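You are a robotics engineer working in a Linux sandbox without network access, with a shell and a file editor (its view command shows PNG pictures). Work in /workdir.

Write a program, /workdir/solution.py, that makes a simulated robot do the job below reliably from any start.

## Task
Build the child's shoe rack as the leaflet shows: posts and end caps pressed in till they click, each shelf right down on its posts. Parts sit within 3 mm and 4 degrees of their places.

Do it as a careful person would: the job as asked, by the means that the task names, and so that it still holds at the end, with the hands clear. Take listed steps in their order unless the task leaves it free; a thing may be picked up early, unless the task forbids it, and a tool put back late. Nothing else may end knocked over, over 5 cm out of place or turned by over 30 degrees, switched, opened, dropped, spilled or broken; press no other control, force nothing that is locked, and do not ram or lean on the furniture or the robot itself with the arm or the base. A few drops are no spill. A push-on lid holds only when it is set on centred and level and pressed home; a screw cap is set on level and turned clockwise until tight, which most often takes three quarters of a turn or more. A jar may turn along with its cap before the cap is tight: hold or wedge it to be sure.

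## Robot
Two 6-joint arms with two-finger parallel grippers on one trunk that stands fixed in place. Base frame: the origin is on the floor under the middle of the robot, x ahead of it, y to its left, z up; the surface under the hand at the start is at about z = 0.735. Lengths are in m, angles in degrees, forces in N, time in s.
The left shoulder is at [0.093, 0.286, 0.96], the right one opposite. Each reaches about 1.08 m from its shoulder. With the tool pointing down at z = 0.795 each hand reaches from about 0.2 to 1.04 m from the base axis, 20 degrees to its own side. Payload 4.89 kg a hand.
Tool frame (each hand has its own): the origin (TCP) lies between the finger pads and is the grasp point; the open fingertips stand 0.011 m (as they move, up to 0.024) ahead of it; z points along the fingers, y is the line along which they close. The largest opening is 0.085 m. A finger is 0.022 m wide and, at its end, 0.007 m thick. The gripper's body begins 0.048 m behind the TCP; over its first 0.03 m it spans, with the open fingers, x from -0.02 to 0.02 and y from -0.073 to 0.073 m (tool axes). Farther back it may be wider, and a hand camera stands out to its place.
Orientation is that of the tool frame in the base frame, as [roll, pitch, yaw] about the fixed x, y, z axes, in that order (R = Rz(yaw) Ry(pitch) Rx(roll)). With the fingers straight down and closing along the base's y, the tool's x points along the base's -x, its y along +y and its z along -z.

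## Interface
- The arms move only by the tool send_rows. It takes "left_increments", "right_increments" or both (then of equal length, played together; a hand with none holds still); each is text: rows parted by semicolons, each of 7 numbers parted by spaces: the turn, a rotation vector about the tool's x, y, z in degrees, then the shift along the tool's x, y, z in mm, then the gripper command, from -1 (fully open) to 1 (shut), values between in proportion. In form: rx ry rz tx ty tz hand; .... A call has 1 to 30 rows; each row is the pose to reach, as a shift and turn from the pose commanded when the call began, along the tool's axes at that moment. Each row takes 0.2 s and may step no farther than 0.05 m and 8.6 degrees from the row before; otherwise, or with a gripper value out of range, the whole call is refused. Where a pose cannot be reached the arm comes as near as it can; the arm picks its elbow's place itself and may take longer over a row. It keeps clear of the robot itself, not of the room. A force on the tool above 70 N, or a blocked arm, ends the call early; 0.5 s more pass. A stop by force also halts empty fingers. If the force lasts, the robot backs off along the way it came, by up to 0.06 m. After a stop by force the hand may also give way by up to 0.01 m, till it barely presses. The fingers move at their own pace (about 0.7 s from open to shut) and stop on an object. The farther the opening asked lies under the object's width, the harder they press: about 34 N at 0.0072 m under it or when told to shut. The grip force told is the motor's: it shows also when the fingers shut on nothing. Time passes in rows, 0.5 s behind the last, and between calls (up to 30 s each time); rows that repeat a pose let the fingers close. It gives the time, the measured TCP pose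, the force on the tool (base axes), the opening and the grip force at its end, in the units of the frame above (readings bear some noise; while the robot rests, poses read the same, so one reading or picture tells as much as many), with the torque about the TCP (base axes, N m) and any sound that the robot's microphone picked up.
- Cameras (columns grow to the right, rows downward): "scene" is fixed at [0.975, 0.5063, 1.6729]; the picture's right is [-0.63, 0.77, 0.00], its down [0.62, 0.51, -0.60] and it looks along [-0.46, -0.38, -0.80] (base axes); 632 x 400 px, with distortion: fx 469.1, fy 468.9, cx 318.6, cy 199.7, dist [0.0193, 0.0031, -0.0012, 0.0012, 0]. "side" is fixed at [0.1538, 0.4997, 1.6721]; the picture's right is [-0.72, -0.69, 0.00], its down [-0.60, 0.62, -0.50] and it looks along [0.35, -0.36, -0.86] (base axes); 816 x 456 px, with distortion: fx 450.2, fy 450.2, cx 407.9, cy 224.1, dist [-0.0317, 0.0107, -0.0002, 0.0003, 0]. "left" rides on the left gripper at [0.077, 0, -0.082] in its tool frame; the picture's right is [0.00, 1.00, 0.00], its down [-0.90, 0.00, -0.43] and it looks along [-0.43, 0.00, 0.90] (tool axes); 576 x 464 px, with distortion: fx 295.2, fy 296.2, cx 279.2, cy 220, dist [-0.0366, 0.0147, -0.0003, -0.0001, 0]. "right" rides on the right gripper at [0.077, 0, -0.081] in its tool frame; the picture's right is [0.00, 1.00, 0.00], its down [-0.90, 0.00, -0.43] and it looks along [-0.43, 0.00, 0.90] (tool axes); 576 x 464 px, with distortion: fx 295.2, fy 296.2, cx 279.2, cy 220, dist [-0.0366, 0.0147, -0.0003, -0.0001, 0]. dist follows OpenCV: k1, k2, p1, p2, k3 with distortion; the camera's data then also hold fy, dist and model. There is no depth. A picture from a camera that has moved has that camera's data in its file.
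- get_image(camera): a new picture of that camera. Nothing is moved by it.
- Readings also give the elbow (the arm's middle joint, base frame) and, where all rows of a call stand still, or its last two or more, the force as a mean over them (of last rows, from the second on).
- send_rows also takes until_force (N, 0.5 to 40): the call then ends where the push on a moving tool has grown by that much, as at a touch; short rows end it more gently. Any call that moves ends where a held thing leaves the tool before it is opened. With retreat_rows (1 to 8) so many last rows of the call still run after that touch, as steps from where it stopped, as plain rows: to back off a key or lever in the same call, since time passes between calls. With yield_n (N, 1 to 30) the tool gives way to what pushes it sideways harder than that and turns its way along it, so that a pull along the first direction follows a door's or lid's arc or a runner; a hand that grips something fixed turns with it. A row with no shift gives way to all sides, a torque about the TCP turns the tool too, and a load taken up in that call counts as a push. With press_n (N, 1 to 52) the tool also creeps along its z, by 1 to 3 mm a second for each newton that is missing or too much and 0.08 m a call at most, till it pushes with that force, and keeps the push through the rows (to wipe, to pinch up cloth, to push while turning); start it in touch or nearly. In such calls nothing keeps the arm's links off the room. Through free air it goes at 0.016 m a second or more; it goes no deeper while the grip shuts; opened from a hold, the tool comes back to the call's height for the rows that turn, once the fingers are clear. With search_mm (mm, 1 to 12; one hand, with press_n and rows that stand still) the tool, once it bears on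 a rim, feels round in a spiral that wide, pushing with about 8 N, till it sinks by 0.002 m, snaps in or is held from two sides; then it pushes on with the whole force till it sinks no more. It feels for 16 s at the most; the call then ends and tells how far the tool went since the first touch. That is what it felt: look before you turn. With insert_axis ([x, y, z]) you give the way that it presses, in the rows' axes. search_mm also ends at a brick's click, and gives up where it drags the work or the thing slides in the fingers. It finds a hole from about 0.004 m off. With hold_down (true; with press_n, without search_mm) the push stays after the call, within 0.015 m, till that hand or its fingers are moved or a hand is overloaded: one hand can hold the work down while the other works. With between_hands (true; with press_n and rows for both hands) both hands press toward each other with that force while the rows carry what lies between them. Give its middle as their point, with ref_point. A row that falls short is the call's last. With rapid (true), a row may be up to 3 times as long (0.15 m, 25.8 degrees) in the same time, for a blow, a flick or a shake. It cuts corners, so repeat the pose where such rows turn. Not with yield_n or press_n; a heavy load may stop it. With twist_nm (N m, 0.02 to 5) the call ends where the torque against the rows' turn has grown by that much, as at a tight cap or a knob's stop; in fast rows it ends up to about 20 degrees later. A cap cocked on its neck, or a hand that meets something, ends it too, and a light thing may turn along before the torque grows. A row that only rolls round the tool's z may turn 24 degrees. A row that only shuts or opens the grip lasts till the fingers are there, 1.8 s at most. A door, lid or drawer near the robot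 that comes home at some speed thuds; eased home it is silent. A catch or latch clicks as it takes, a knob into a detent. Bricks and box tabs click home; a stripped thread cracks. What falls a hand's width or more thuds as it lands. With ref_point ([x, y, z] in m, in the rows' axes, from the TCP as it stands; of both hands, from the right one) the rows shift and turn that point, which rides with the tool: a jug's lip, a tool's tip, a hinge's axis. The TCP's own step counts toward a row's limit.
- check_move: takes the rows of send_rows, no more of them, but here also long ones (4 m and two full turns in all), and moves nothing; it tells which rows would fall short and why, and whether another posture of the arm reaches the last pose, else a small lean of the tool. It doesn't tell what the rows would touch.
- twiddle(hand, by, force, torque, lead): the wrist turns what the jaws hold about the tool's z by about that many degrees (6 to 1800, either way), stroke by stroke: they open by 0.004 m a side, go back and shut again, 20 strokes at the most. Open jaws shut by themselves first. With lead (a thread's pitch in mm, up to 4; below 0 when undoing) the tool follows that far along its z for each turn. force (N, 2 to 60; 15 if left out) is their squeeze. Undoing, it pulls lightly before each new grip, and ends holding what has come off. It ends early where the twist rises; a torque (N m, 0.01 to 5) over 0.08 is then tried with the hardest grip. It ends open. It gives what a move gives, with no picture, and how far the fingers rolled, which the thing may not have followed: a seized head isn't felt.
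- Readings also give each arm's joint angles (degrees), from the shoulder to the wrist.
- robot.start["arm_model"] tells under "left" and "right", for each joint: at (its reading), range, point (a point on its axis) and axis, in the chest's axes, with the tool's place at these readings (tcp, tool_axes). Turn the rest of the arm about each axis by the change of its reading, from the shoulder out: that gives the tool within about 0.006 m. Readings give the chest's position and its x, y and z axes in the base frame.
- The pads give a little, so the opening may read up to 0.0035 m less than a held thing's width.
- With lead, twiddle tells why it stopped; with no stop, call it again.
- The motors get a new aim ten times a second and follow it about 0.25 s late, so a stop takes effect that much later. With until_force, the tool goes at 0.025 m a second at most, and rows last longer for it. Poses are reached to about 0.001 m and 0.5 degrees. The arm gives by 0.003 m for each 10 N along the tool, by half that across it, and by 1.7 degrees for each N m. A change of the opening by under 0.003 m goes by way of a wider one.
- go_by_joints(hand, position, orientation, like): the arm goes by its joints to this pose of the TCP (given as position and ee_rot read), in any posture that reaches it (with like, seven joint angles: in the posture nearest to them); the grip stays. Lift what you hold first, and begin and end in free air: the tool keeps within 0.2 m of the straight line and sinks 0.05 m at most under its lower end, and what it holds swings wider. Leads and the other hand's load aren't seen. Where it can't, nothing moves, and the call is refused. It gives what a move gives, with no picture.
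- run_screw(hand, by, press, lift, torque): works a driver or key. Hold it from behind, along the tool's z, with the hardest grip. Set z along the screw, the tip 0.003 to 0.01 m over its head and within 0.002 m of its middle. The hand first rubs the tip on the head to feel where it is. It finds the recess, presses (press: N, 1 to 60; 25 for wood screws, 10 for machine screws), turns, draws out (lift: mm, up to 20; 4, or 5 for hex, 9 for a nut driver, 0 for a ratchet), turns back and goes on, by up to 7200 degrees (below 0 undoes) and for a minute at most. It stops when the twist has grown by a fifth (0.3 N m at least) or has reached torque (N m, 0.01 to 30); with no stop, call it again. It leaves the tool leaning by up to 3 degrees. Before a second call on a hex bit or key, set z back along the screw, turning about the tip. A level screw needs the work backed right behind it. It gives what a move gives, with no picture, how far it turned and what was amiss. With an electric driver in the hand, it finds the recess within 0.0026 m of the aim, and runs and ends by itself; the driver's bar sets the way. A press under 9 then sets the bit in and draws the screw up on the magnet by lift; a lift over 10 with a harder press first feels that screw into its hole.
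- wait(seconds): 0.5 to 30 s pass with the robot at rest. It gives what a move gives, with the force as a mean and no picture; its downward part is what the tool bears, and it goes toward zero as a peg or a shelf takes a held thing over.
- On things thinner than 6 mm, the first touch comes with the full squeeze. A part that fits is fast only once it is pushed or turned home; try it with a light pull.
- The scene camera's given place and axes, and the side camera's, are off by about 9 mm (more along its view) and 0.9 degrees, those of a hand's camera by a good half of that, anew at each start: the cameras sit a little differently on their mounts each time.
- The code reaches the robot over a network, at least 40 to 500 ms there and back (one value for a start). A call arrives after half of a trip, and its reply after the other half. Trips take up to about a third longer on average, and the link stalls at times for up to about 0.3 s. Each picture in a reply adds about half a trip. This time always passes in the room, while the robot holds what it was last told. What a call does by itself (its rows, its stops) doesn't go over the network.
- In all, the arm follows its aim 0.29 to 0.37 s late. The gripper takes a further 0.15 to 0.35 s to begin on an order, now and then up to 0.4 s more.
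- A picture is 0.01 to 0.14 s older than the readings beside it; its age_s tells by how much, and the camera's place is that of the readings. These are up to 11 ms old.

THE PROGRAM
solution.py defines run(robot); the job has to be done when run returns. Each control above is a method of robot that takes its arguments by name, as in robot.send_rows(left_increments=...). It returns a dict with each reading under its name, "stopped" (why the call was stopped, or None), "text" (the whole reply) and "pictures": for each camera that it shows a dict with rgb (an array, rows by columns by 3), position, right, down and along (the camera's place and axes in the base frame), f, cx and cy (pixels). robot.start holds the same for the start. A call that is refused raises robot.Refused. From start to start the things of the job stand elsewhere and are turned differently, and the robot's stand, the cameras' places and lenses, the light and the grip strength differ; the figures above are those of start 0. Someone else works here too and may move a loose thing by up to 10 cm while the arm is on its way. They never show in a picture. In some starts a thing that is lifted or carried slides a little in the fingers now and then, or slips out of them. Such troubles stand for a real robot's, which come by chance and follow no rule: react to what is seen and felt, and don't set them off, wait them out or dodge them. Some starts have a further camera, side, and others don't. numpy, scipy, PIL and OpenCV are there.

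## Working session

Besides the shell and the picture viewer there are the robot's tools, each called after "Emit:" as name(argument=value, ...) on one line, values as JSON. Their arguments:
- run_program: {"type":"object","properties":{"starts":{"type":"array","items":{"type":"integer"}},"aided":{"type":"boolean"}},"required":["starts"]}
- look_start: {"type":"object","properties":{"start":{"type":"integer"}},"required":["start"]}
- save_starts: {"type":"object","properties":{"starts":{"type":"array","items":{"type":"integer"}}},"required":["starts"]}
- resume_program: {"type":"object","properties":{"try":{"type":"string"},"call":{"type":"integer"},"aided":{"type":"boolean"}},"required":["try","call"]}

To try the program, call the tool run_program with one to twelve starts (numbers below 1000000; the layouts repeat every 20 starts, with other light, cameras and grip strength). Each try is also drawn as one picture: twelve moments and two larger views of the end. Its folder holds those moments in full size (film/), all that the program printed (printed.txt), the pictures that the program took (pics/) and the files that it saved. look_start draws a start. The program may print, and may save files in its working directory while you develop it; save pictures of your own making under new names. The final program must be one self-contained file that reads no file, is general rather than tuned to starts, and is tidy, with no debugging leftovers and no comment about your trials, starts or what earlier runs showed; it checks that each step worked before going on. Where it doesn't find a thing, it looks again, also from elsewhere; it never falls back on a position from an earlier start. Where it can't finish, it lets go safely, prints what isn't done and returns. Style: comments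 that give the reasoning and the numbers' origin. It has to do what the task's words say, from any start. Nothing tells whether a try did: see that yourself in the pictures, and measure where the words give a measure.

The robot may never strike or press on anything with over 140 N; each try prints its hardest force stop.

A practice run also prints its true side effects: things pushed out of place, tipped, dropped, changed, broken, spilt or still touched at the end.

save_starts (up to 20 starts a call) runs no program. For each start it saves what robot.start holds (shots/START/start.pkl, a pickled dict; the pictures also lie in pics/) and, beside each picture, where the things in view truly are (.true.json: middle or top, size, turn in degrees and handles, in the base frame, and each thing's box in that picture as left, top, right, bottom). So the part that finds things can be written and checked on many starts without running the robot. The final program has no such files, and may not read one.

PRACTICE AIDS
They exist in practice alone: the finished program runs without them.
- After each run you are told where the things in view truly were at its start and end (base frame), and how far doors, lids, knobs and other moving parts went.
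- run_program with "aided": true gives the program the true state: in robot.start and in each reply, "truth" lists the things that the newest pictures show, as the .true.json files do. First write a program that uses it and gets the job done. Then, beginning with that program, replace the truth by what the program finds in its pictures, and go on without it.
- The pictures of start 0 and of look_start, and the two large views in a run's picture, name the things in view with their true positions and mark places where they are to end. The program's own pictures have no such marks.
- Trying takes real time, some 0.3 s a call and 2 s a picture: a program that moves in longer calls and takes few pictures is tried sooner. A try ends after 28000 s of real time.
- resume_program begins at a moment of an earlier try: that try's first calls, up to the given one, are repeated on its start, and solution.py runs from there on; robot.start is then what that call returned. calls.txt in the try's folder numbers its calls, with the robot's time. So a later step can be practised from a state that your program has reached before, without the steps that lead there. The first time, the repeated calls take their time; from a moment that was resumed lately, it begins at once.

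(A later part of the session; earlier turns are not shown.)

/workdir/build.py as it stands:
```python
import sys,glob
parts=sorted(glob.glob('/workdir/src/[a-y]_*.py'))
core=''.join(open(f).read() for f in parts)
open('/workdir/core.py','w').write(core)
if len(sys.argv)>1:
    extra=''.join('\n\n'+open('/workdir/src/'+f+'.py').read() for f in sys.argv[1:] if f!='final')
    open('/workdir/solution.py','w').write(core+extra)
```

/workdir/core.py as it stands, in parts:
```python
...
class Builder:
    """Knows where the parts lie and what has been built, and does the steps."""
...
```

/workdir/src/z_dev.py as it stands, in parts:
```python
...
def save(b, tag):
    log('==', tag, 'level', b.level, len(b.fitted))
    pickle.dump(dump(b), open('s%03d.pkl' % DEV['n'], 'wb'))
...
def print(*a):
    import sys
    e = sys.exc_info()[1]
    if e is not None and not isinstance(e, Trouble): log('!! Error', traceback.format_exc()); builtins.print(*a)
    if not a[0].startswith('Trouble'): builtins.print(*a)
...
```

```bash
cd /workdir && cat src/z_resume.py | cut -c1-300 && cat src/z_dev.py && cat src/z_slip.py && python3 build.py z_dev z_resume && cat tmp/lg.sh
```

```text
import base64, zlib
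_init2 = Builder.__init__
def init2(self, robot):
    (d, side, A), F = pickle.loads(zlib.decompress(base64.b64decode(BLOB)))
    now = dict(robot.start); robot.start = dict(pickle.loads(zlib.decompress(base64.b64decode(START))))
    _init2(self, robot); self.__dict__.update({k: unplain(v) for k, v in d.items()}); self.arm = self.arms[side]; DEV['n'] = 227
    for s, a in A.items():
        self.arms[s].__dict__.update({k: unplain(v) for k, v in a.items() if k != 'sounds'})
        self.arms[s].tool_in_model = inv(self.arms[s].links(self.arms[s].joints)[-1]) @ self.arms[s].pose
    for f in F: f['pic']['rgb'] = cv2.imdecode(np.frombuffer(f['pic']['rgb'], np.uint8), 1)
    self.first_views = [View(f['pic'], f['mount'], f['error'], f['opening']) for f in F]; self.setbacks = 0
    if True:
        _search, _clear = self.search, self.stand_clear
        def once(): self.search, self.stand_clear = _search, _clear
        self.search, self.stand_clear = once, lambda: None
Builder.__init__ = init2
BLOB = b'eJzMuAVY1FvXNzzkACIhjaSgIAhISg+CEiIi3d3dHUNID52SoiANIp1Ddyhd0h3C0Dnzjno873ff3znnuZ/n+r7rffdc1/xnr7322r+19vqv397jh55YWIkC+NF8EpghmNYGHnYuzgkQUlsXG3sPdj0jO0cTdhsXa2cLA0dHA48ECK6eo4mRna2Ts6OLkXNCfAIE46dmAgRoa/xLJT5BFhCUIIFimBCSoJjALIsiiy6LHpxgjgHBMHb2sDf5MQnVlD8hLPTXOBoERTjh1atXLxDI9vNLFuCcYBg
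START = b'eJzNVntQFHUcPx7nA9ABa7TxNWfpRArX7T3gQG1PmVyTAU18geHNcbfHHh23d3t7PHzFTENqrGSyZinpjA4pmYZmgznZUpqlpiaOhTEZIqM1loBl5vSw3+5vd9l7gNFf7h87u7/v+/P7fn7fX1Xslu5ElfCsYZOZoX6a9HpxB5vLxNJ4Bc0ua4pWqWhXKW71Z2p0Wl2cG3fSVi/pd9Eu0pOpWa7TphnSM1KAzKg3mlI0iFanT88ohHo4bqVIGmghZmDLK4FXqvAjajhJyo4LbniJTpvOKxlEYT
# ---- development hooks (not part of the final program)
import pickle, time, traceback, builtins
LOG = open('log.txt', 'w'); DEV = dict(t=0, n=0, pic=-1, truth=None, arm=None)
np.set_printoptions(linewidth=220, suppress=True, precision=1)
def log(*a): builtins.print('%6.1f #%d' % (DEV['t'], DEV['n']), *a, file=LOG, flush=True)
class Spy:
    def __init__(s, r): s.r = r; s.start = r.start; s.Refused = r.Refused
    def __getattr__(s, name):
        def f(**kw):
            r = getattr(s.r, name)(**kw); DEV['n'] += 1; DEV['t'] = r.get('time_s', DEV['t'])
            if r.get('truth'): DEV['truth'] = r['truth']
            if name == 'check_move': log('   check', r['text'][:300])
            elif r.get('stopped') or r.get('heard'):
                h = 'left' if 'left_increments' in kw else 'right'
                log('   ', h[0], (np.array(r.get(h + '_position', [0])) * 1e3), r.get(h + '_force'), r.get(h + '_opening'), kw.get('until_force'), (r.get('stopped') or '')[:14 if 'until_force' in kw else 160], r.get('heard') or '')
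            if name == 'get_image':
                a = DEV['b'].arms[1 if kw['camera'] == 'left' else -1]; DEV['pic'] += 1; p = dict(r['pictures'][kw['camera']])
                p['rgb'] = cv2.imencode('.webp', p['rgb'], [cv2.IMWRITE_WEBP_QUALITY, 101])[1] if False else None
                pickle.dump(dict(pic=p, mount=a.mount, error=a.camera_error, opening=a.opening, truth=r.get('truth'), n=DEV['n'], hand=a.name), open('v%03d.pkl' % DEV['pic'], 'wb'))
            return r
        return f
def versus(part):
    if not DEV['truth'] or part is None: return ''
    L = [t for t in DEV['truth'] if {'post': 'steel'}.get(part.name, part.name) in t['name']]
    if not L: return ''
    t = min(L, key=lambda t: norm(part.middle - t['centre'])); return 'vs truth %s tilt %d' % ((part.middle - t['centre']) * 1e3, t['tilt'])
def say(p): return '%s %s yaw %.1f tilt %.1f %s' % (p.name, p.middle * 1e3, heading(p.pose), tilt(p.pose), versus(p))
_fit = fit
def fit(*a, **k):
    r = _fit(*a, **k); DEV['share'] = r[1]; return r
_track = track
def track(s, spread, reaches):
    r = _track(s, spread, reaches)
    if len(spread) > 6: log('cal', r[0][:3] * 1e3, np.degrees(r[0][3:6]) * 10, 'z %.1f' % (r[0][6] * 1e3), [(round(h / v, 2)) for h, v in r[1][::2].tolist() if v >= 150])
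    return r
def wrap(cls, name, before=None, after=None):
    if not hasattr(cls, name): return
    f = getattr(cls, name)
    def g(self, *a, **k):
        s = before(self, *a) if before else None; t = time.process_time()
        try: r = f(self, *a, **k)
        except Trouble as e:
            if not hasattr(e, 'told'): e.told = 1; log('!! %s: %s (pic %d, share %.2f)' % (name, e, DEV['pic'], DEV.get('share', 0))); DEV.setdefault('notes', []).append('%d:%s' % (DEV['n'], e))
            raise
        if after: after(self, s, r, *a)
        return r
    setattr(cls, name, g)
def save(b, tag):
    log('==', tag, 'level', b.level, len(b.fitted))
    pickle.dump(dump(b), open('s%03d.pkl' % DEV['n'], 'wb'))
def plain(v):
    if isinstance(v, Part): return ('PART', v.name, v.pose)
    return [plain(x) for x in v] if isinstance(v, list) else v
def unplain(v):
    if isinstance(v, tuple) and len(v) and isinstance(v[0], str) and v[0] == 'PART': return Part(v[1], v[2])
    return [unplain(x) for x in v] if isinstance(v, list) else v
def dump(b): return ({k: plain(v) for k, v in b.__dict__.items() if k not in ('robot', 'arms', 'arm', 'first_views', 'sounds', 'search', 'stand_clear')}, b.arm.side, {s: {k: plain(v) for k, v in a.__dict__.items() if k not in ('robot', 'sounds')} for s, a in b.arms.items()})
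_init = Builder.__init__
def init(self, robot): DEV['b'] = self; _init(self, robot)
Builder.__init__ = init
for n in ('fit_peg', 'fit_shelf', 'set_out', 'search', 'turn_over'): wrap(Builder, n, lambda b, *a, n=n: save(b, n))
wrap(Builder, 'search', lambda b: time.process_time(), lambda b, s, r, *a: log('  found p%d cpu %.0f missing' % (DEV['pic'], time.process_time() - s), b.missing('post'), b.missing('cap'), *['\n      ' + say(p) for p in b.loose if p.fallen or (b.blocks and p.kind == 'post' and not b.in_block(p)) or p.middle[2] > .85]))
wrap(Builder, 'locate', after=lambda b, s, r, v, p: log('  locate p%d %.2f' % (DEV['pic'], DEV['share']), say(p)))
wrap(Builder, 'locate_rack', lambda b, v: b.rack, lambda b, s, r, v: log('  rack p%d %.2f d' % (DEV['pic'], DEV['share']), (b.rack - s)[:3, 3] * 1e3, say(b.shelf_at(b.level))))
wrap(Builder, 'inspect', lambda b, *a: b.arm.grip, lambda b, s, r, *a: log('  held p%d %.2f d' % (DEV['pic'], DEV['share']), (b.arm.grip - s)[:3, 3] * 1e3, say(b.arm.load), 'SLID' * int(abs(b.arm.grip - s)[2, 3] > .002)))
wrap(Builder, 'plan_grasp', lambda *a: time.process_time(), lambda b, s, r, p, *a: log('  grasp', b.arm.name, r is not None and '%s slant %d at %s way %s w %d' % (Rotation.from_matrix((p.pose @ r[0])[:3, :3] @ np.diag([-1., 1, -1])).as_euler('xyz', degrees=True), round(180 - tilt(r[0])), r[0][:3, 3] * 1e3, (len(r[1]), r[1][-1] * 1e3), r[2] * 1e3), 'cpu %.1f' % (time.process_time() - s)))
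wrap(Builder, 'take_stock', after=lambda b, s, r: log('  leaflet', (inv(b.layout) @ b.leaflet)[:2, 3] * 1e3, round(heading(b.leaflet), 1)))
wrap(Builder, 'study', after=lambda b, s, r, p: log('  study p%d' % DEV['pic'], say(p)))
wrap(Builder, 'put_down', lambda b: b.arm.load, lambda b, s, r: log('  put down', say(s)))
wrap(Builder, 'push', after=lambda b, s, r, *a: log('  push short %.1f' % (r * 1e3), 'snap' * b.clicked(), 'MISS' * int(r > DEPTH / 3)))
wrap(Builder, 'press', after=lambda b, s, r, *a: log('  PRESS short %.1f' % (r * 1e3), 'snap' * b.clicked()))
wrap(Arm, 'settle', lambda a, *r: DEV['n'], lambda a, s, r, goal, pts=((0, 0, 0),), *x: log('  settle', DEV['n'] - s, 'miss %.1f' % (norm((apply(goal, pts) - apply(a.pose, pts))[:, :2], axis=1).max() * 1e3)))
for n in ('pick', 'insert', 'travel', 'calibrate', 'find_shelves', 'step', 'take_stock'): wrap(Builder, n)
wrap(Arm, 'read')
def print(*a):
    import sys
    e = sys.exc_info()[1]
    if e is not None and not isinstance(e, Trouble): log('!! Error', traceback.format_exc()); builtins.print(*a)
    if not a[0].startswith('Trouble'): builtins.print(*a)
_run = run
def run(robot):
    t = time.process_time()
    try: _run(Spy(robot))
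    except Exception: log(traceback.format_exc()); builtins.print(traceback.format_exc()[-100:])
    log('end cpu %.0f' % (time.process_time() - t)); builtins.print(*[n[:44] for n in DEV.get('notes', [])[:12]], sep='; ')
# forced slips for practice
_move = Arm.move; _pick = Builder.pick
SL = dict(left=None, rng=None, count={})
CHANCE = dict(post=.3, cap=.45, shelf=.4); MOST = dict(post=2, cap=2, shelf=1)
def pick(self, part, seat, side):
    SL['left'] = None
    if not _pick(self, part, seat, side): return False
    if SL['rng'] is None: SL['rng'] = np.random.default_rng(int(self.rack[0, 3] * 1e7))
    key = part.name; r = SL['rng']
    if seat is not None and r.random() < CHANCE[part.kind] and SL['count'].get(key, 0) < MOST[part.kind]:
        d = seat[:3, 3] - (self.arm.pose @ self.arm.grip)[:3, 3]; SL['count'][key] = SL['count'].get(key, 0) + 1
        SL['left'] = r.uniform(0.1, 1) * (norm(d[:2]) + abs(d[2] + .044) + .03)
    return True
Builder.pick = pick
def move(self, *goals, stride=0.04, **guard):
    if self.load and SL['left'] is not None:
        poses = [p for a, b in zip((self.pose, *goals), goals) for p in between(a, b, .005)]
        way = np.cumsum(norm(np.diff([self.pose[:3, 3]] + [p[:3, 3] for p in poses], axis=0), axis=1))
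        if way[-1] > SL['left'] or guard:
            if not guard:
                k = np.searchsorted(way, SL['left']); done = [g for g in goals if any(np.allclose(g, p) for p in poses[:k])]
                _move(self, *done, poses[k], stride=stride)
            SL['left'] = None; part = self.load; self.load = None; self.width = self.opening + .008; _move(self, self.pose); self.width = 0; _move(self, self.pose)
            log('FORCED', part.name, apply(inv(DEV['b'].layout), (self.pose @ self.grip)[:3, 3]) * 1e3); DEV.setdefault('notes', []).append('%d:F-%s' % (DEV['n'], part.name))
            self.load = part if self.opening > .012 else None
            e = Trouble('forced'); e.told = 1; raise e
        SL['left'] -= way[-1]
    return _move(self, *goals, stride=stride, **guard)
Arm.move = move
#!/bin/bash
# short digest of a log
grep -E "FORCED|!!|found|study|put down|PRESS|MISS|== set_out|== turn|^      |Error|end cpu|grasp.*False" "$@" | cut -c1-135
```

Emit:
resume_program(try="027_start21", call=227, aided=true)

```text
start 21: the program ran to its end; ended at 517 s after 100 calls; force stops 0; side effects: none; picture: runs/031_start21/film.png
truly, at the start (base frame, m): blue rack shelf middle [0.502, 0.042, 0.761], turned -90.0 degrees; yellow rack shelf middle [0.397, 0.345, 0.761], turned -90.0 degrees; red rack shelf middle [0.397, -0.261, 0.761], turned -90.0 degrees; steel post middle [0.575, 0.405, 0.817], turned -90.0 degrees; steel post middle [0.575, 0.353, 0.817], turned -90.0 degrees; steel post middle [0.575, 0.301, 0.817], turned -90.0 degrees; steel post middle [0.575, 0.249, 0.817], turned -90.0 degrees; steel post middle [0.575, -0.165, 0.817], turned -90.0 degrees; steel post middle [0.575, -0.217, 0.817], turned -90.0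 degrees; steel post middle [0.575, -0.269, 0.817], turned -90.0 degrees; steel post middle [0.575, -0.321, 0.817], turned -90.0 degrees; end cap middle [0.327, 0.132, 0.758], turned -90.0 degrees; end cap middle [0.327, 0.072, 0.758], turned -90.0 degrees; end cap middle [0.337, 0.017, 0.758], turned -108.0 degrees; end cap middle [0.311, -0.089, 0.758], turned 42.0 degrees; post block middle [0.575, 0.327, 0.754], turned -90.0 degrees
truly, at the end (base frame, m): blue rack shelf middle [0.501, 0.042, 0.761], turned -90.0 degrees; yellow rack shelf middle [0.502, 0.042, 0.905], turned -90.0 degrees; red rack shelf middle [0.502, 0.042, 1.049], turned -90.0 degrees; steel post middle [0.406, 0.163, 0.977], turned -90.0 degrees; steel post middle [0.598, 0.163, 0.977], turned -90.0 degrees; steel post middle [0.406, 0.163, 0.833], turned -94.0 degrees; steel post middle [0.598, 0.163, 0.833], turned -90.0 degrees; steel post middle [0.597, -0.079, 0.833], turned -90.0 degrees; steel post middle [0.405, -0.079, 0.833], turned -90.0 degrees; steel post middle [0.597, -0.079, 0.977], turned -90.0 degrees; steel post middle [0.405, -0.079, 0.977], turned -90.0 degrees; end cap middle [0.599, 0.163, 1.067], turned -92.0 degrees; end cap middle [0.407, 0.163, 1.067], turned -87.0 degrees; end cap middle [0.406, -0.079, 1.067], turned -108.0 degrees; end cap middle [0.598, -0.079, 1.067], turned 41.0 degrees
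The shoe rack is built.
```

```bash
cd /workdir && cat runs/031_start21/log.txt | cut -c1-170
```

```text
   0.0 #227 == fit_peg level 2 8
   0.0 #227   grasp right [0. 0. 0.] slant 0 at [ 0.   0.  33.5] way (1, array([ 0.,  0., 50.])) w 40 cpu 0.1
 345.6 #229   locate p0 0.90 cap [310.9 -89.2 757.8] yaw 0.0 tilt 0.0 vs truth [-0.1 -0.2 -0.2] tilt 0
 348.0 #231   settle 2 miss 0.4
 348.0 #232   locate p1 0.92 cap [310.7 -89.5 757.8] yaw 0.0 tilt 0.0 vs truth [-0.3 -0.5 -0.2] tilt 0
 363.8 #238   held p2 0.88 d [0.2 0.3 0. ] cap [ 616.3  -79.4 1112.9] yaw -0.0 tilt 0.2 vs truth [-0.7  0.6 -1.1] tilt 0 
 363.8 #238   rack p2 0.96 d [0.7 0.5 0.1] red [ 500.7   42.6 1049.2] yaw -0.1 tilt 0.0 vs truth [-0.3  0.6  0.2] tilt 0
 367.5 #241   settle 3 miss 0.5
 367.5 #242   held p3 0.94 d [ 0.3 -0.1 -0.4] cap [ 596.2  -78.  1091.2] yaw -0.0 tilt 0.2 vs truth [-0.8  0.  -0.8] tilt 0 
 370.4 #243     r [ 595.8  -78.9 1090.3] [0.2, 0.2, 1.9] 0.0276 10 stopped in row 
 371.9 #244     r [ 595.9  -78.8 1090.3] [-0.4, 0.0, 2.8] 0.0276 13 stopped in row 
 373.6 #245     r [ 596.   -78.9 1090.3] [-0.2, 1.0, 2.0] 0.0276 16 stopped in row 
 375.4 #246     r [ 595.9  -78.7 1090.3] [-0.4, -0.4, 1.3] 0.0276 19 stopped in row 
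 375.4 #246   push short 1.4  
 380.8 #250   settle 1 miss 0.4
 383.8 #251     r [ 596.8  -78.1 1105.5] [-0.2, -0.6, 24.1] 0.0002 30  snap
 385.0 #252   PRESS short 0.5 snap
 385.0 #252 == fit_peg level 2 9
 385.0 #252   grasp right [  0. -15.   0.] slant 15 at [-3.4  0.  33.1] way (1, array([ 0.,  0., 50.])) w 40 cpu 0.1
 389.3 #254   locate p4 0.98 cap [336.5  17.8 757.9] yaw 0.0 tilt 0.0 vs truth [-0.5  0.8 -0.1] tilt 0
 392.7 #257   settle 3 miss 0.9
 392.7 #258   locate p5 0.94 cap [336.4  17.7 758. ] yaw 0.0 tilt 0.0 vs truth [-0.6  0.7 -0. ] tilt 0
 408.5 #264   held p6 0.82 d [ 0.3  0.5 -0.8] cap [ 422.6  -78.4 1117. ] yaw 0.0 tilt 0.3 vs truth [-1.4  0.6  0. ] tilt 1 
 408.5 #264   rack p6 0.92 d [ 0.1 -0.6 -0. ] red [ 500.8   42.  1049.2] yaw -0.1 tilt 0.0 vs truth [-0.2 -0.   0.2] tilt 0
 413.4 #268   settle 4 miss 0.5
 413.4 #269   held p7 0.89 d [ 0.1 -0.   0.1] cap [ 404.1  -79.2 1091.2] yaw 0.0 tilt 0.3 vs truth [-0.9  0.8 -0.8] tilt 0 
 416.3 #270     r [ 402.   -79.  1090.3] [0.3, -0.1, 0.9] 0.0276 10 stopped in row 
 417.9 #271     r [ 401.8  -78.9 1090.2] [-1.3, -0.1, 1.4] 0.0276 13 stopped in row 
 419.4 #272     r [ 401.9  -78.9 1090.2] [-0.2, -0.3, 2.6] 0.0276 16 stopped in row 
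 421.1 #273     r [ 401.6  -78.8 1090.1] [-0.9, 0.7, 2.9] 0.0276 19 stopped in row 
 421.1 #273   push short 1.9  
 426.4 #277   settle 1 miss 0.7
 429.4 #278     r [ 404.1  -78.4 1105.2] [-4.7, -3.1, 29.2] 0.0 30  snap
 430.6 #279   PRESS short 0.1 snap
 430.6 #279 == fit_peg level 2 10
 432.9 #280   grasp left [  0.   0. -30.] slant 0 at [ 0.   0.  33.5] way (1, array([ 0.,  0., 50.])) w 40 cpu 0.1
 436.8 #282   locate p8 0.86 cap [327.3 132.2 758.1] yaw 0.0 tilt 0.0 vs truth [0.3 0.2 0.1] tilt 0
 438.1 #283   settle 1 miss 1.0
 438.1 #284   locate p9 0.86 cap [327.3 132.3 758.4] yaw 0.0 tilt 0.0 vs truth [0.3 0.3 0.4] tilt 0
 454.5 #290   held p10 0.87 d [-0.3 -0.2 -0.6] cap [ 611.9  151.5 1113.8] yaw -0.1 tilt 0.1 vs truth [-0.1 -0.5 -0.2] tilt 0 
 454.5 #290   rack p10 0.97 d [0.9 0.2 0.8] red [ 501.7   42.2 1050. ] yaw -0.0 tilt 0.0 vs truth [-0.3  0.2  1. ] tilt 0
 457.2 #292   settle 2 miss 0.4
 457.2 #293   held p11 0.90 d [ 0.3  0.2 -0.3] cap [ 597.   162.7 1092.1] yaw -0.1 tilt 0.5 vs truth [ 0.  -0.3  0.1] tilt 0 
 460.3 #294     l [ 598.3  162.4 1090.6] [-0.9, 0.0, 2.1] 0.0278 10 stopped in row 
 461.8 #295     l [ 598.8  162.2 1090.6] [-1.3, 0.5, 2.3] 0.0278 13 stopped in row 
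 461.8 #295   push short -0.3  
 467.2 #299   settle 1 miss 0.3
 470.1 #300     l [ 597.7  162.5 1105.5] [-1.5, 0.9, 22.6] 0.0 30  snap
 471.4 #301   PRESS short 0.4 snap
 471.4 #301 == fit_peg level 2 11
 471.4 #301   grasp left [ 0.  0. 30.] slant 0 at [ 0.   0.  33.5] way (1, array([ 0.,  0., 50.])) w 40 cpu 0.1
 475.6 #303   locate p12 0.90 cap [327.8  72.8 757.9] yaw 0.0 tilt 0.0 vs truth [ 0.8  0.8 -0.1] tilt 0
 477.2 #304   settle 1 miss 0.8
 477.2 #305   locate p13 0.91 cap [327.9  72.8 757.9] yaw 0.0 tilt 0.0 vs truth [ 0.9  0.8 -0.1] tilt 0
 492.3 #311   held p14 0.83 d [ 0.5  0.1 -1.1] cap [ 422.7  172.6 1113.7] yaw -0.0 tilt 0.1 vs truth [ 0.7 -0.4 -0.3] tilt 0 
 492.3 #311   rack p14 0.90 d [ 0.6  0.1 -0.4] red [ 502.4   42.3 1049.6] yaw -0.1 tilt 0.0 vs truth [0.4 0.3 0.6] tilt 0
 494.9 #313   settle 2 miss 0.4
 494.9 #314   held p15 0.87 d [ 0.3 -0.  -0.3] cap [ 406.2  162.6 1091.7] yaw 0.0 tilt 0.4 vs truth [ 0.2 -0.4  0.7] tilt 1 
 497.8 #315     l [ 405.6  163.3 1090.4] [-0.2, -0.1, 1.3] 0.0277 10 stopped in row 
 499.3 #316     l [ 405.9  163.1 1090.4] [-0.8, 0.5, 1.4] 0.0277 13 stopped in row 
 500.8 #317     l [ 406.5  162.8 1090.4] [-0.2, 0.3, 4.0] 0.0277 16 stopped in row 
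 502.5 #318     l [ 406.5  162.5 1090.4] [-0.5, -0.5, 2.2] 0.0277 19 stopped in row 
 502.5 #318   push short 1.8  
 508.2 #322   settle 1 miss 0.1
 511.2 #323     l [ 405.8  162.4 1105.2] [-3.2, 1.8, 27.2] 0.0001 30  snap
 512.4 #324   PRESS short -0.7 snap
 517.0 #327 end cpu 6
```

```bash
cd /workdir && python3 build.py final && wc solution.py && python3 -c "import solution"
```

```text
 1745 11654 90782 solution.py
```

Emit:
run_program(starts=[20,33,34,35,36,37])

```text
start 20: the program ran to its end; ended at 530 s after 334 calls; force stops 0; side effects: none; picture: runs/032_start20/film.png
truly, at the start (base frame, m): blue rack shelf middle [0.602, 0.092, 0.761], turned -90.0 degrees; yellow rack shelf middle [0.497, 0.395, 0.761], turned -90.0 degrees; red rack shelf middle [0.497, -0.211, 0.761], turned -90.0 degrees; steel post middle [0.675, 0.455, 0.817], turned -90.0 degrees; steel post middle [0.675, 0.403, 0.817], turned -90.0 degrees; steel post middle [0.675, 0.351, 0.817], turned -90.0 degrees; steel post middle [0.675, 0.299, 0.817], turned -90.0 degrees; steel post middle [0.675, -0.115, 0.817], turned -90.0 degrees; steel post middle [0.675, -0.167, 0.817], turned -90.0 degrees; steel post middle [0.675, -0.219, 0.817], turned -90.0 degrees; steel post middle [0.675, -0.271, 0.817], turned -90.0 degrees; end cap middle [0.447, 0.216, 0.758], turned -47.0 degrees; end cap middle [0.427, 0.122, 0.758], turned -90.0 degrees; end cap middle [0.427, 0.062, 0.758], turned -90.0 degrees; end cap middle [0.427, 0.002, 0.758], turned -90.0 degrees; post block middle [0.675, 0.377, 0.754], turned -90.0 degrees
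truly, at the end (base frame, m): blue rack shelf middle [0.602, 0.092, 0.761], turned -90.0 degrees; yellow rack shelf middle [0.602, 0.091, 0.905], turned -90.0 degrees; red rack shelf middle [0.603, 0.091, 1.049], turned -90.0 degrees; steel post middle [0.506, 0.212, 0.977], turned -90.0 degrees; steel post middle [0.698, 0.213, 0.977], turned -90.0 degrees; steel post middle [0.505, 0.212, 0.833], turned -90.0 degrees; steel post middle [0.697, 0.213, 0.833], turned -90.0 degrees; steel post middle [0.698, -0.029, 0.833], turned -90.0 degrees; steel post middle [0.506, -0.03, 0.833], turned -90.0 degrees; steel post middle [0.699, -0.029, 0.977], turned -90.0 degrees; steel post middle [0.507, -0.03, 0.977], turned -90.0 degrees; end cap middle [0.698, 0.213, 1.067], turned -46.0 degrees; end cap middle [0.506, 0.212, 1.067], turned -89.0 degrees; end cap middle [0.508, -0.03, 1.067], turned -87.0 degrees; end cap middle [0.7, -0.029, 1.067], turned -88.0 degrees
Trouble: the yellow has left the fingers.
The shoe rack is built.

start 33: the program ran to its end; ended at 615 s after 313 calls; force stops 0; side effects: none; picture: runs/032_start33/film.png
truly, at the start (base frame, m): blue rack shelf middle [0.552, -0.008, 0.761], turned -90.0 degrees; yellow rack shelf middle [0.447, 0.295, 0.761], turned -90.0 degrees; red rack shelf middle [0.447, -0.311, 0.761], turned -90.0 degrees; steel post middle [0.625, 0.355, 0.817], turned -90.0 degrees; steel post middle [0.625, 0.303, 0.817], turned -90.0 degrees; steel post middle [0.625, 0.251, 0.817], turned -90.0 degrees; steel post middle [0.625, 0.199, 0.817], turned -90.0 degrees; steel post middle [0.625, -0.215, 0.817], turned -90.0 degrees; steel post middle [0.625, -0.267, 0.817], turned -90.0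 degrees; steel post middle [0.625, -0.319, 0.817], turned -90.0 degrees; steel post middle [0.625, -0.371, 0.817], turned -90.0 degrees; end cap middle [0.377, 0.082, 0.758], turned -90.0 degrees; end cap middle [0.377, 0.022, 0.758], turned -90.0 degrees; end cap middle [0.377, -0.038, 0.758], turned -90.0 degrees; end cap middle [0.368, -0.139, 0.758], turned 93.0 degrees; post block middle [0.625, 0.277, 0.754], turned -90.0 degrees
truly, at the end (base frame, m): blue rack shelf middle [0.549, -0.009, 0.761], turned -90.0 degrees; yellow rack shelf middle [0.549, -0.009, 0.905], turned -90.0 degrees; red rack shelf middle [0.549, -0.009, 1.049], turned -90.0 degrees; steel post middle [0.454, 0.112, 0.977], turned -90.0 degrees; steel post middle [0.646, 0.111, 0.977], turned -90.0 degrees; steel post middle [0.454, 0.112, 0.833], turned -90.0 degrees; steel post middle [0.646, 0.111, 0.833], turned -90.0 degrees; steel post middle [0.645, -0.131, 0.833], turned -90.0 degrees; steel post middle [0.453, -0.13, 0.833], turned -90.0 degrees; steel post middle [0.644, -0.131, 0.977], turned -90.0 degrees; steel post middle [0.452, -0.13, 0.977], turned -90.0 degrees; end cap middle [0.646, 0.111, 1.067], turned -91.0 degrees; end cap middle [0.454, 0.112, 1.067], turned -91.0 degrees; end cap middle [0.453, -0.13, 1.067], turned -90.0 degrees; end cap middle [0.645, -0.131, 1.067], turned 94.0 degrees
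The shoe rack is built.

start 34: the program ran to its end; ended at 535 s after 350 calls; force stops 0; side effects: none; picture: runs/032_start34/film.png
truly, at the start (base frame, m): blue rack shelf middle [0.607, 0.047, 0.761], turned -89.0 degrees; yellow rack shelf middle [0.497, 0.348, 0.761], turned -89.0 degrees; red rack shelf middle [0.506, -0.257, 0.761], turned -89.0 degrees; steel post middle [0.674, 0.411, 0.817], turned -89.0 degrees; steel post middle [0.675, 0.359, 0.817], turned -89.0 degrees; steel post middle [0.676, 0.307, 0.817], turned -89.0 degrees; steel post middle [0.677, 0.255, 0.817], turned -89.0 degrees; steel post middle [0.683, -0.159, 0.817], turned -89.0 degrees; steel post middle [0.684, -0.211, 0.817], turned -89.0 degrees; steel post middle [0.684, -0.263, 0.817], turned -89.0 degrees; steel post middle [0.685, -0.315, 0.817], turned -89.0 degrees; end cap middle [0.412, 0.154, 0.758], turned 1.0 degrees; end cap middle [0.431, 0.074, 0.758], turned -89.0 degrees; end cap middle [0.432, 0.014, 0.758], turned -89.0 degrees; end cap middle [0.45, -0.082, 0.758], turned -146.0 degrees; post block middle [0.684, -0.237, 0.754], turned -89.0 degrees
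truly, at the end (base frame, m): blue rack shelf middle [0.607, 0.047, 0.761], turned -89.0 degrees; yellow rack shelf middle [0.607, 0.046, 0.905], turned -89.0 degrees; red rack shelf middle [0.606, 0.046, 1.049], turned -89.0 degrees; steel post middle [0.509, 0.166, 0.977], turned -89.0 degrees; steel post middle [0.701, 0.169, 0.977], turned -89.0 degrees; steel post middle [0.508, 0.166, 0.833], turned -89.0 degrees; steel post middle [0.7, 0.169, 0.833], turned -89.0 degrees; steel post middle [0.705, -0.072, 0.833], turned -89.0 degrees; steel post middle [0.513, -0.076, 0.833], turned -89.0 degrees; steel post middle [0.705, -0.073, 0.977], turned -89.0 degrees; steel post middle [0.513, -0.076, 0.977], turned -89.0 degrees; end cap middle [0.7, 0.169, 1.067], turned 2.0 degrees; end cap middle [0.508, 0.165, 1.067], turned -86.0 degrees; end cap middle [0.513, -0.077, 1.067], turned -88.0 degrees; end cap middle [0.705, -0.073, 1.067], turned -150.0 degrees
Trouble: the yellow has left the fingers.
The shoe rack is built.

start 35: the program ran to its end; ended at 532 s after 301 calls; force stops 0; side effects: none; picture: runs/032_start35/film.png
truly, at the start (base frame, m): blue rack shelf middle [0.652, 0.092, 0.761], turned -90.0 degrees; yellow rack shelf middle [0.547, 0.395, 0.761], turned -90.0 degrees; red rack shelf middle [0.547, -0.211, 0.761], turned -90.0 degrees; steel post middle [0.725, 0.455, 0.817], turned -90.0 degrees; steel post middle [0.725, 0.403, 0.817], turned -90.0 degrees; steel post middle [0.725, 0.351, 0.817], turned -90.0 degrees; steel post middle [0.725, 0.299, 0.817], turned -90.0 degrees; steel post middle [0.725, -0.115, 0.817], turned -90.0 degrees; steel post middle [0.725, -0.167, 0.817], turned -90.0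 degrees; steel post middle [0.725, -0.219, 0.817], turned -90.0 degrees; steel post middle [0.725, -0.271, 0.817], turned -90.0 degrees; end cap middle [0.501, 0.215, 0.758], turned 89.0 degrees; end cap middle [0.477, 0.122, 0.758], turned -90.0 degrees; end cap middle [0.477, 0.062, 0.758], turned -90.0 degrees; end cap middle [0.477, 0.002, 0.758], turned -90.0 degrees; post block middle [0.725, -0.193, 0.754], turned -90.0 degrees
truly, at the end (base frame, m): blue rack shelf middle [0.652, 0.092, 0.761], turned -90.0 degrees; yellow rack shelf middle [0.547, 0.395, 0.761], turned -90.0 degrees; red rack shelf middle [0.547, -0.211, 0.761], turned -90.0 degrees; steel post middle [0.725, 0.455, 0.817], turned -90.0 degrees; steel post middle [0.725, 0.403, 0.817], turned -90.0 degrees; steel post middle [0.725, 0.351, 0.817], turned -90.0 degrees; steel post middle [0.725, 0.299, 0.817], turned -90.0 degrees; steel post middle [0.725, -0.115, 0.817], turned -90.0 degrees; steel post middle [0.725, -0.167, 0.817], turned -90.0 degrees; steel post middle [0.725, -0.219, 0.817], turned -90.0 degrees; steel post middle [0.725, -0.271, 0.817], turned -90.0 degrees; end cap middle [0.501, 0.215, 0.758], turned 89.0 degrees; end cap middle [0.477, 0.122, 0.758], turned -90.0 degrees; end cap middle [0.477, 0.062, 0.758], turned -90.0 degrees; end cap middle [0.477, 0.002, 0.758], turned -90.0 degrees
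Trouble: the right camera could not be calibrated.
Trouble: the right camera could not be calibrated.
Trouble: the right camera could not be calibrated.
Trouble: the right camera could not be calibrated.
Trouble: the right camera could not be calibrated.
Trouble: the right camera could not be calibrated.
Trouble: the right camera could not be calibrated.
Trouble: the right camera could not be calibrated.
Not fitted: yellow shelf, red shelf, post, post, post, post, post, post, post, post, cap, cap, cap, cap

start 36: the program ran to its end; ended at 558 s after 309 calls; force stops 0; side effects: none; picture: runs/032_start36/film.png
truly, at the start (base frame, m): blue rack shelf middle [0.502, -0.008, 0.761], turned -90.0 degrees; yellow rack shelf middle [0.397, 0.295, 0.761], turned -90.0 degrees; red rack shelf middle [0.397, -0.311, 0.761], turned -90.0 degrees; steel post middle [0.575, 0.355, 0.817], turned -90.0 degrees; steel post middle [0.575, 0.303, 0.817], turned -90.0 degrees; steel post middle [0.575, 0.251, 0.817], turned -90.0 degrees; steel post middle [0.575, 0.199, 0.817], turned -90.0 degrees; steel post middle [0.575, -0.215, 0.817], turned -90.0 degrees; steel post middle [0.575, -0.267, 0.817], turned -90.0 degrees; steel post middle [0.575, -0.319, 0.817], turned -90.0 degrees; steel post middle [0.575, -0.371, 0.817], turned -90.0 degrees; end cap middle [0.327, 0.132, 0.758], turned 176.0 degrees; end cap middle [0.327, 0.022, 0.758], turned -90.0 degrees; end cap middle [0.327, -0.038, 0.758], turned -90.0 degrees; end cap middle [0.347, -0.126, 0.758], turned 43.0 degrees; post block middle [0.575, 0.277, 0.754], turned -90.0 degrees
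truly, at the end (base frame, m): blue rack shelf middle [0.502, -0.009, 0.761], turned -90.0 degrees; yellow rack shelf middle [0.502, -0.009, 0.905], turned -90.0 degrees; red rack shelf middle [0.502, -0.01, 1.049], turned -90.0 degrees; steel post middle [0.406, 0.112, 0.977], turned -90.0 degrees; steel post middle [0.598, 0.111, 0.977], turned -90.0 degrees; steel post middle [0.406, 0.112, 0.833], turned -90.0 degrees; steel post middle [0.598, 0.112, 0.833], turned -90.0 degrees; steel post middle [0.597, -0.13, 0.833], turned -90.0 degrees; steel post middle [0.405, -0.13, 0.833], turned -90.0 degrees; steel post middle [0.598, -0.131, 0.977], turned -90.0 degrees; steel post middle [0.406, -0.13, 0.977], turned -90.0 degrees; end cap middle [0.598, 0.111, 1.067], turned 173.0 degrees; end cap middle [0.406, 0.111, 1.067], turned -90.0 degrees; end cap middle [0.406, -0.131, 1.067], turned -87.0 degrees; end cap middle [0.598, -0.131, 1.067], turned 44.0 degrees
The shoe rack is built.

start 37: the program ran to its end; ended at 490 s after 311 calls; force stops 0; side effects: none; picture: runs/032_start37/film.png
truly, at the start (base frame, m): blue rack shelf middle [0.652, -0.008, 0.761], turned -90.0 degrees; yellow rack shelf middle [0.547, 0.295, 0.761], turned -90.0 degrees; red rack shelf middle [0.547, -0.311, 0.761], turned -90.0 degrees; steel post middle [0.725, 0.355, 0.817], turned -90.0 degrees; steel post middle [0.725, 0.303, 0.817], turned -90.0 degrees; steel post middle [0.725, 0.251, 0.817], turned -90.0 degrees; steel post middle [0.725, 0.199, 0.817], turned -90.0 degrees; steel post middle [0.725, -0.215, 0.817], turned -90.0 degrees; steel post middle [0.725, -0.267, 0.817], turned -90.0 degrees; steel post middle [0.725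, -0.319, 0.817], turned -90.0 degrees; steel post middle [0.725, -0.371, 0.817], turned -90.0 degrees; end cap middle [0.471, 0.1, 0.758], turned 12.0 degrees; end cap middle [0.477, 0.022, 0.758], turned -90.0 degrees; end cap middle [0.486, -0.025, 0.758], turned -17.0 degrees; end cap middle [0.484, -0.138, 0.758], turned -78.0 degrees; beige work board middle [0.597, -0.008, 0.739], turned -90.0 degrees
truly, at the end (base frame, m): blue rack shelf middle [0.652, -0.009, 0.761], turned -90.0 degrees; yellow rack shelf middle [0.652, -0.01, 0.905], turned -90.0 degrees; red rack shelf middle [0.652, -0.01, 1.049], turned -90.0 degrees; steel post middle [0.556, 0.112, 0.977], turned -90.0 degrees; steel post middle [0.748, 0.111, 0.977], turned -90.0 degrees; steel post middle [0.556, 0.112, 0.833], turned -90.0 degrees; steel post middle [0.748, 0.111, 0.833], turned -90.0 degrees; steel post middle [0.747, -0.131, 0.833], turned -90.0 degrees; steel post middle [0.555, -0.13, 0.833], turned -99.0 degrees; steel post middle [0.747, -0.131, 0.977], turned -90.0 degrees; steel post middle [0.555, -0.13, 0.977], turned -90.0 degrees; end cap middle [0.749, 0.11, 1.067], turned 15.0 degrees; end cap middle [0.557, 0.111, 1.067], turned -87.0 degrees; end cap middle [0.555, -0.131, 1.067], turned -20.0 degrees; end cap middle [0.747, -0.132, 1.067], turned -80.0 degrees
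The shoe rack is built.
```

```bash
cd /workdir && cp solution.py tmp/sol_032.py && ls runs/032_start35 runs/032_start35/pics | head -60; head -50 runs/032_start35/calls.txt | cut -c1-150; cat tmp/h.py
```

```text
runs/032_start35:
calls.txt
film
film.png
pics
printed.txt
solution.py

runs/032_start35/pics:
000_left.json
000_left.png
000_right.json
000_right.png
000_scene.json
000_scene.png
000_side.json
000_side.png
006_left.json
006_left.png
008_left.json
008_left.png
011_left.json
011_left.png
013_left.json
013_left.png
016_left.json
016_left.png
018_left.json
018_left.png
021_left.json
021_left.png
023_left.json
023_left.png
026_left.json
026_left.png
028_left.json
028_left.png
032_right.json
032_right.png
035_right.json
035_right.png
037_right.json
037_right.png
040_right.json
040_right.png
042_right.json
042_right.png
045_right.json
045_right.png
047_right.json
047_right.png
050_right.json
050_right.png
052_right.json
052_right.png
055_right.json
055_right.png
057_right.json
057_right.png
060_right.json
1 1.4 s send_rows
2 3.1 s send_rows
3 4.9 s send_rows
4 7.3 s send_rows
5 7.6 s get_image
6 10.8 s send_rows
7 11.1 s get_image
8 14.0 s send_rows
9 14.3 s get_image
10 17.2 s send_rows
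11 17.5 s get_image
12 20.4 s send_rows
13 20.7 s get_image
14 23.6 s send_rows
15 23.9 s get_image
16 26.8 s send_rows
17 27.1 s get_image
18 29.7 s send_rows
19 30.0 s get_image
20 32.1 s send_rows
21 32.4 s get_image
22 34.7 s send_rows
23 35.0 s get_image
24 37.7 s send_rows
25 40.7 s send_rows
26 41.0 s get_image
27 43.9 s send_rows
28 44.2 s get_image
29 47.2 s send_rows
30 47.5 s get_image
31 51.2 s send_rows
32 51.5 s get_image
33 55.3 s send_rows
34 55.6 s get_image
35 58.5 s send_rows
36 58.8 s get_image
37 61.9 s send_rows
38 62.1 s get_image
39 65.9 s send_rows
40 66.2 s get_image
41 69.9 s send_rows
42 70.2 s get_image
43 73.2 s send_rows
44 73.5 s get_image
45 76.4 s send_rows
46 76.7 s get_image
47 80.2 s send_rows
48 80.5 s get_image
49 84.4 s send_rows
50 87.3 s send_rows
import sys,time,pickle,glob; sys.path[:0]=['/workdir','/workdir/tmp']
from core import *; from mont import mont
np.set_printoptions(linewidth=200,suppress=True,precision=2)
C=pickle.load(open('/workdir/tmp/cals.pkl','rb'))
def load(f,cal=True):
    p,T,r=pickle.load(open(f,'rb')); h='left' if '_left_' in f else 'right'
    tool=frame(r[h+'_position'],turn('xyz',r[h+'_ee_rot']))
    v=View(p,inv(tool)@camera_pose(p),C[f.rsplit('/',1)[0],h] if cal else np.zeros(6),r[h+'_opening']); v.truth=T; v.f=f; v.h=h; return v
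def tpose(t): return frame(t['centre'],turn('z',(t['yaw']+180)%180-90))
import os,json
from PIL import Image
def vload(f):
    """new-format dev view: runs/X/vNNN.pkl"""
    d=pickle.load(open(f,'rb')); p=d['pic']; r=os.path.dirname(f)
    if p['rgb'] is None:
        L=sorted(glob.glob(r+'/pics/*.png'),key=lambda g:int(os.path.basename(g).split('_')[0])); L=[g for g in L if not os.path.basename(g).startswith('000')]
        L=L[len(L)-len(glob.glob(r+'/v*.pkl')):]; g=L[int(os.path.basename(f)[1:-4])]; assert d['hand'] in g,(g,len(L)); p['rgb']=np.array(Image.open(g).convert('RGB'))
    else: p['rgb']=cv2.imdecode(p['rgb'],1)
    v=View(p,d['mount'],d['error'],d['opening']); v.truth=d['truth']; v.f=f; v.h=d['hand']; return v
def draw(v,parts=(),col=(0,255,0),s=1):
    im=cv2.resize(np.clip(v.rgb,0,255).astype(np.uint8),None,fx=s,fy=s,interpolation=cv2.INTER_CUBIC)
    for p in parts:
        pts,_=outline(v,SOLID[p.kind],v.eye@p.pose,3)
        for u,w in v.pixels(apply(v.eye@p.pose,pts)):
            x,y=int((u+.5)*s),int((w+.5)*s)
            if 0<=y<im.shape[0] and 0<=x<im.shape[1]: im[y,x]=col
    return im
def grid(ims,cols,f='/workdir/tmp/a.png'):
    h=max(i.shape[0] for i in ims); w=max(i.shape[1] for i in ims); rows=-(-len(ims)//cols); G=np.zeros((rows*h,cols*w,3),np.uint8)
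    for k,i in enumerate(ims): G[k//cols*h:k//cols*h+i.shape[0],k%cols*w:k%cols*w+i.shape[1]]=i if i.ndim==3 else i[...,None]
    Image.fromarray(G).save(f)
```

```bash
cd /workdir && cat src/z_stop.py; cat > src/z_cal.py <<'EOF'
PATIENCE = 1
def _stop(self): raise SystemError('stop')
Builder.step = _stop
EOF
python3 build.py z_dev z_cal; cat runs/032_start35/pics/032_right.json | head -c 900; python3 - <<'EOF'
from PIL import Image
import glob
L=sorted(glob.glob('/workdir/runs/032_start35/pics/0[3-4]?_right.png'))[:6]
print(L)
W=Image.new('RGB',(576*3,464*2))
for k,f in enumerate(L): W.paste(Image.open(f),(k%3*576,k//3*464))
W.resize((1296,696)).save('/workdir/tmp/a.png')
EOF
```

```text
_step = Builder.step
def step(self):
    DEV['steps'] = DEV.get('steps', 0) + 1
    if DEV['steps'] > STEPS: self.setbacks = 99; return
    _step(self)
Builder.step = step
STEPS = 2
{"position": [0.5933, 0.1006, 1.1119], "right": [0.8672, 0.498, -0.0061], "down": [0.4689, -0.8121, 0.3472], "along": [0.168, -0.304, -0.9378], "f": 295.2, "cx": 279.2, "cy": 220.0, "fy": 296.2, "dist": [-0.0366, 0.0147, -0.0003, -0.0001, 0], "model": "radial", "age_s": 0.049}['/workdir/runs/032_start35/pics/032_right.png', '/workdir/runs/032_start35/pics/035_right.png', '/workdir/runs/032_start35/pics/037_right.png', '/workdir/runs/032_start35/pics/040_right.png', '/workdir/runs/032_start35/pics/042_right.png', '/workdir/runs/032_start35/pics/045_right.png']
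```

View /workdir/tmp/a.png

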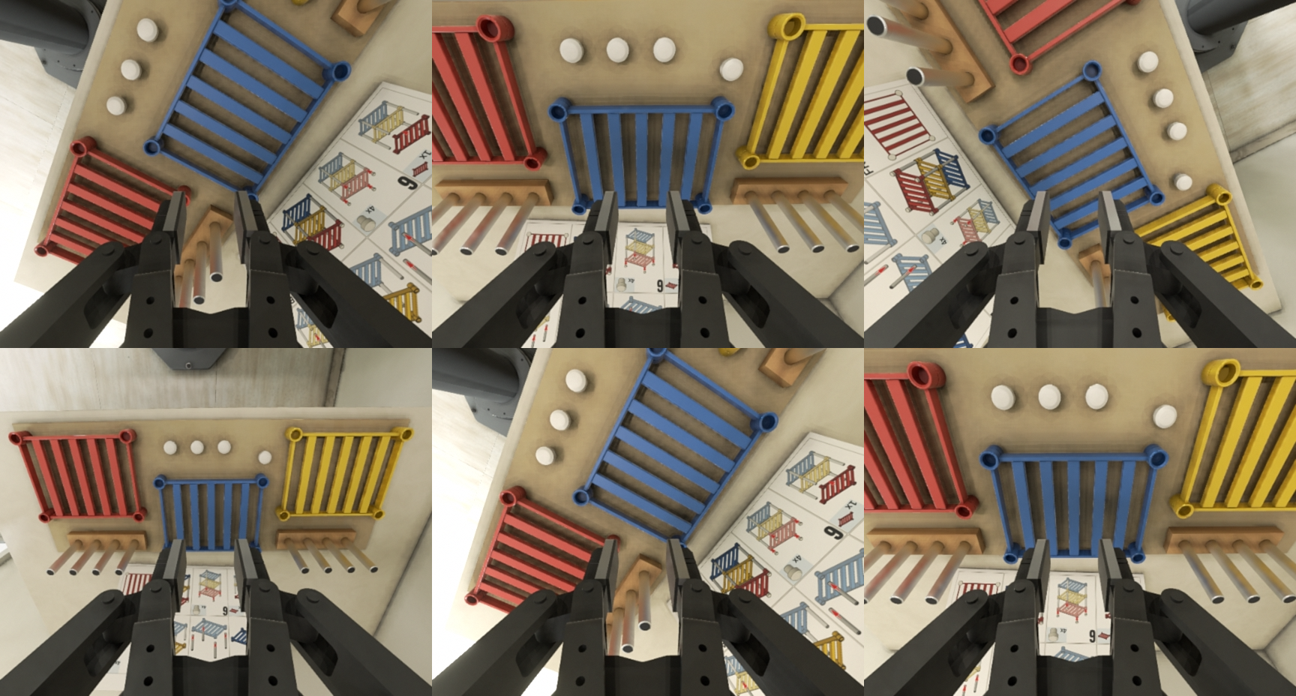

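Emit:
run_program(starts=[35], aided=true)

```text
start 35: the program ran to its end; ended at 86 s after 49 calls; force stops 0; side effects: none; picture: runs/033_start35/film.png
truly, at the start (base frame, m): blue rack shelf middle [0.652, 0.092, 0.761], turned -90.0 degrees; yellow rack shelf middle [0.547, 0.395, 0.761], turned -90.0 degrees; red rack shelf middle [0.547, -0.211, 0.761], turned -90.0 degrees; steel post middle [0.725, 0.455, 0.817], turned -90.0 degrees; steel post middle [0.725, 0.403, 0.817], turned -90.0 degrees; steel post middle [0.725, 0.351, 0.817], turned -90.0 degrees; steel post middle [0.725, 0.299, 0.817], turned -90.0 degrees; steel post middle [0.725, -0.115, 0.817], turned -90.0 degrees; steel post middle [0.725, -0.167, 0.817], turned -90.0 degrees; steel post middle [0.725, -0.219, 0.817], turned -90.0 degrees; steel post middle [0.725, -0.271, 0.817], turned -90.0 degrees; end cap middle [0.501, 0.215, 0.758], turned 89.0 degrees; end cap middle [0.477, 0.122, 0.758], turned -90.0 degrees; end cap middle [0.477, 0.062, 0.758], turned -90.0 degrees; end cap middle [0.477, 0.002, 0.758], turned -90.0 degrees; post block middle [0.725, -0.193, 0.754], turned -90.0 degrees
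truly, at the end (base frame, m): blue rack shelf middle [0.652, 0.092, 0.761], turned -90.0 degrees; yellow rack shelf middle [0.547, 0.395, 0.761], turned -90.0 degrees; red rack shelf middle [0.547, -0.211, 0.761], turned -90.0 degrees; steel post middle [0.725, 0.455, 0.817], turned -90.0 degrees; steel post middle [0.725, 0.403, 0.817], turned -90.0 degrees; steel post middle [0.725, 0.351, 0.817], turned -90.0 degrees; steel post middle [0.725, 0.299, 0.817], turned -90.0 degrees; steel post middle [0.725, -0.115, 0.817], turned -90.0 degrees; steel post middle [0.725, -0.167, 0.817], turned -90.0 degrees; steel post middle [0.725, -0.219, 0.817], turned -90.0 degrees; steel post middle [0.725, -0.271, 0.817], turned -90.0 degrees; end cap middle [0.501, 0.215, 0.758], turned 89.0 degrees; end cap middle [0.477, 0.122, 0.758], turned -90.0 degrees; end cap middle [0.477, 0.062, 0.758], turned -90.0 degrees; end cap middle [0.477, 0.002, 0.758], turned -90.0 degrees
Not fitted: yellow shelf, red shelf, post, post, post, post, post, post, post, post, cap, cap, cap, cap
48:the right camera could not be calibrated
```

```bash
cd /workdir && cat runs/033_start35/log.txt | cut -c1-200; ls runs/033_start35/*.pkl | grep /s; cat tmp/fake.py
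```

```text
   7.3 #5 == search level 0 0
  23.6 #15 cal [ 7.3 -6.7  1.5] [-4.  -5.1  3.6] z 1.2 [0.8, 0.88, 0.97, 0.87, 0.95, 0.88, 0.94, 0.89, 0.94, 0.88, 0.92, 0.89]
  48.6 #30 cal [ 1.   0.8 -9.6] [ 4.1 -2.5  5.1] z -3.5 [0.97, 0.86, 0.94, 0.85, 0.94, 0.95, 0.77, 0.53]
  63.3 #38 cal [  0.1   1.9 -12.8] [ 3.8 -0.3  0.5] z 1.3 [0.97, 0.83, 0.92, 0.84, 0.94, 0.97, 0.72]
  78.0 #46 cal [  0.1   1.4 -12. ] [ 3.5 -0.4  1.4] z 0.4 [0.97, 0.83, 0.94, 0.86, 0.92, 0.95, 0.72]
  82.2 #48 !! calibrate: the right camera could not be calibrated (pic 21, share 0.76)
  86.3 #49 end cpu 9
runs/033_start35/s005.pkl
from h import *
class Fake:
    class Refused(Exception): pass
    def __init__(s,k):
        s.start=pickle.load(open(f'/workdir/shots/{k}/start.pkl','rb')); s.r=dict(s.start); s.A={h:Arm(s,h,[]) for h in('left','right')}
    def send_rows(s,**kw):
        h='left' if 'left_increments' in kw else 'right'; a=s.A[h]; T0=a.pose
        for row in kw[h+'_increments'].split(';'):
            v=np.array(row.split(),float); a.pose=T0@twist([*v[3:6]/1e3,*np.radians(v[:3])]); q=a.solve(a.pose,a.joints)
            if q is None: print('unreachable',a.pose[:3,3])
            else: a.joints=q
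        s.r.update({h+'_position':a.pose[:3,3],h+'_ee_rot':Rotation.from_matrix(a.pose[:3,:3]).as_euler('xyz',degrees=True),h+'_joint angles':a.joints,h+'_opening':(1-v[6])/2*.085,'stopped':None}); return s.r
def why(b,pose,w=.03):
    R=b.room(); a=b.arm; q=a.solve(pose,a.joints); print(pose[:3,3],'q',q)
    if q is not None: print(np.array([R.gap(x[None,:3],x[3]) for x in a.body_balls(pose,q)]))
def unplain(v):
    if isinstance(v, tuple) and len(v) and isinstance(v[0], str) and v[0] == 'PART': return Part(v[1], v[2])
    return [unplain(x) for x in v] if isinstance(v, list) else v
def restore(f,k=0):
    F=Fake(k); b=Builder(F); d,side,A=pickle.load(open(f,'rb')); b.__dict__.update({k:unplain(v) for k,v in d.items()}); b.arm=b.arms[side]
    for s,a in A.items():
        b.arms[s].__dict__.update({k:unplain(v) for k,v in a.items() if k!="sounds"}); F.A[a['name']].__dict__.update({k:unplain(v) for k,v in a.items() if k!="sounds"})
    for a in list(b.arms.values())+list(F.A.values()): a.tool_in_model=inv(a.links(a.joints)[-1])@a.pose
    return b
```

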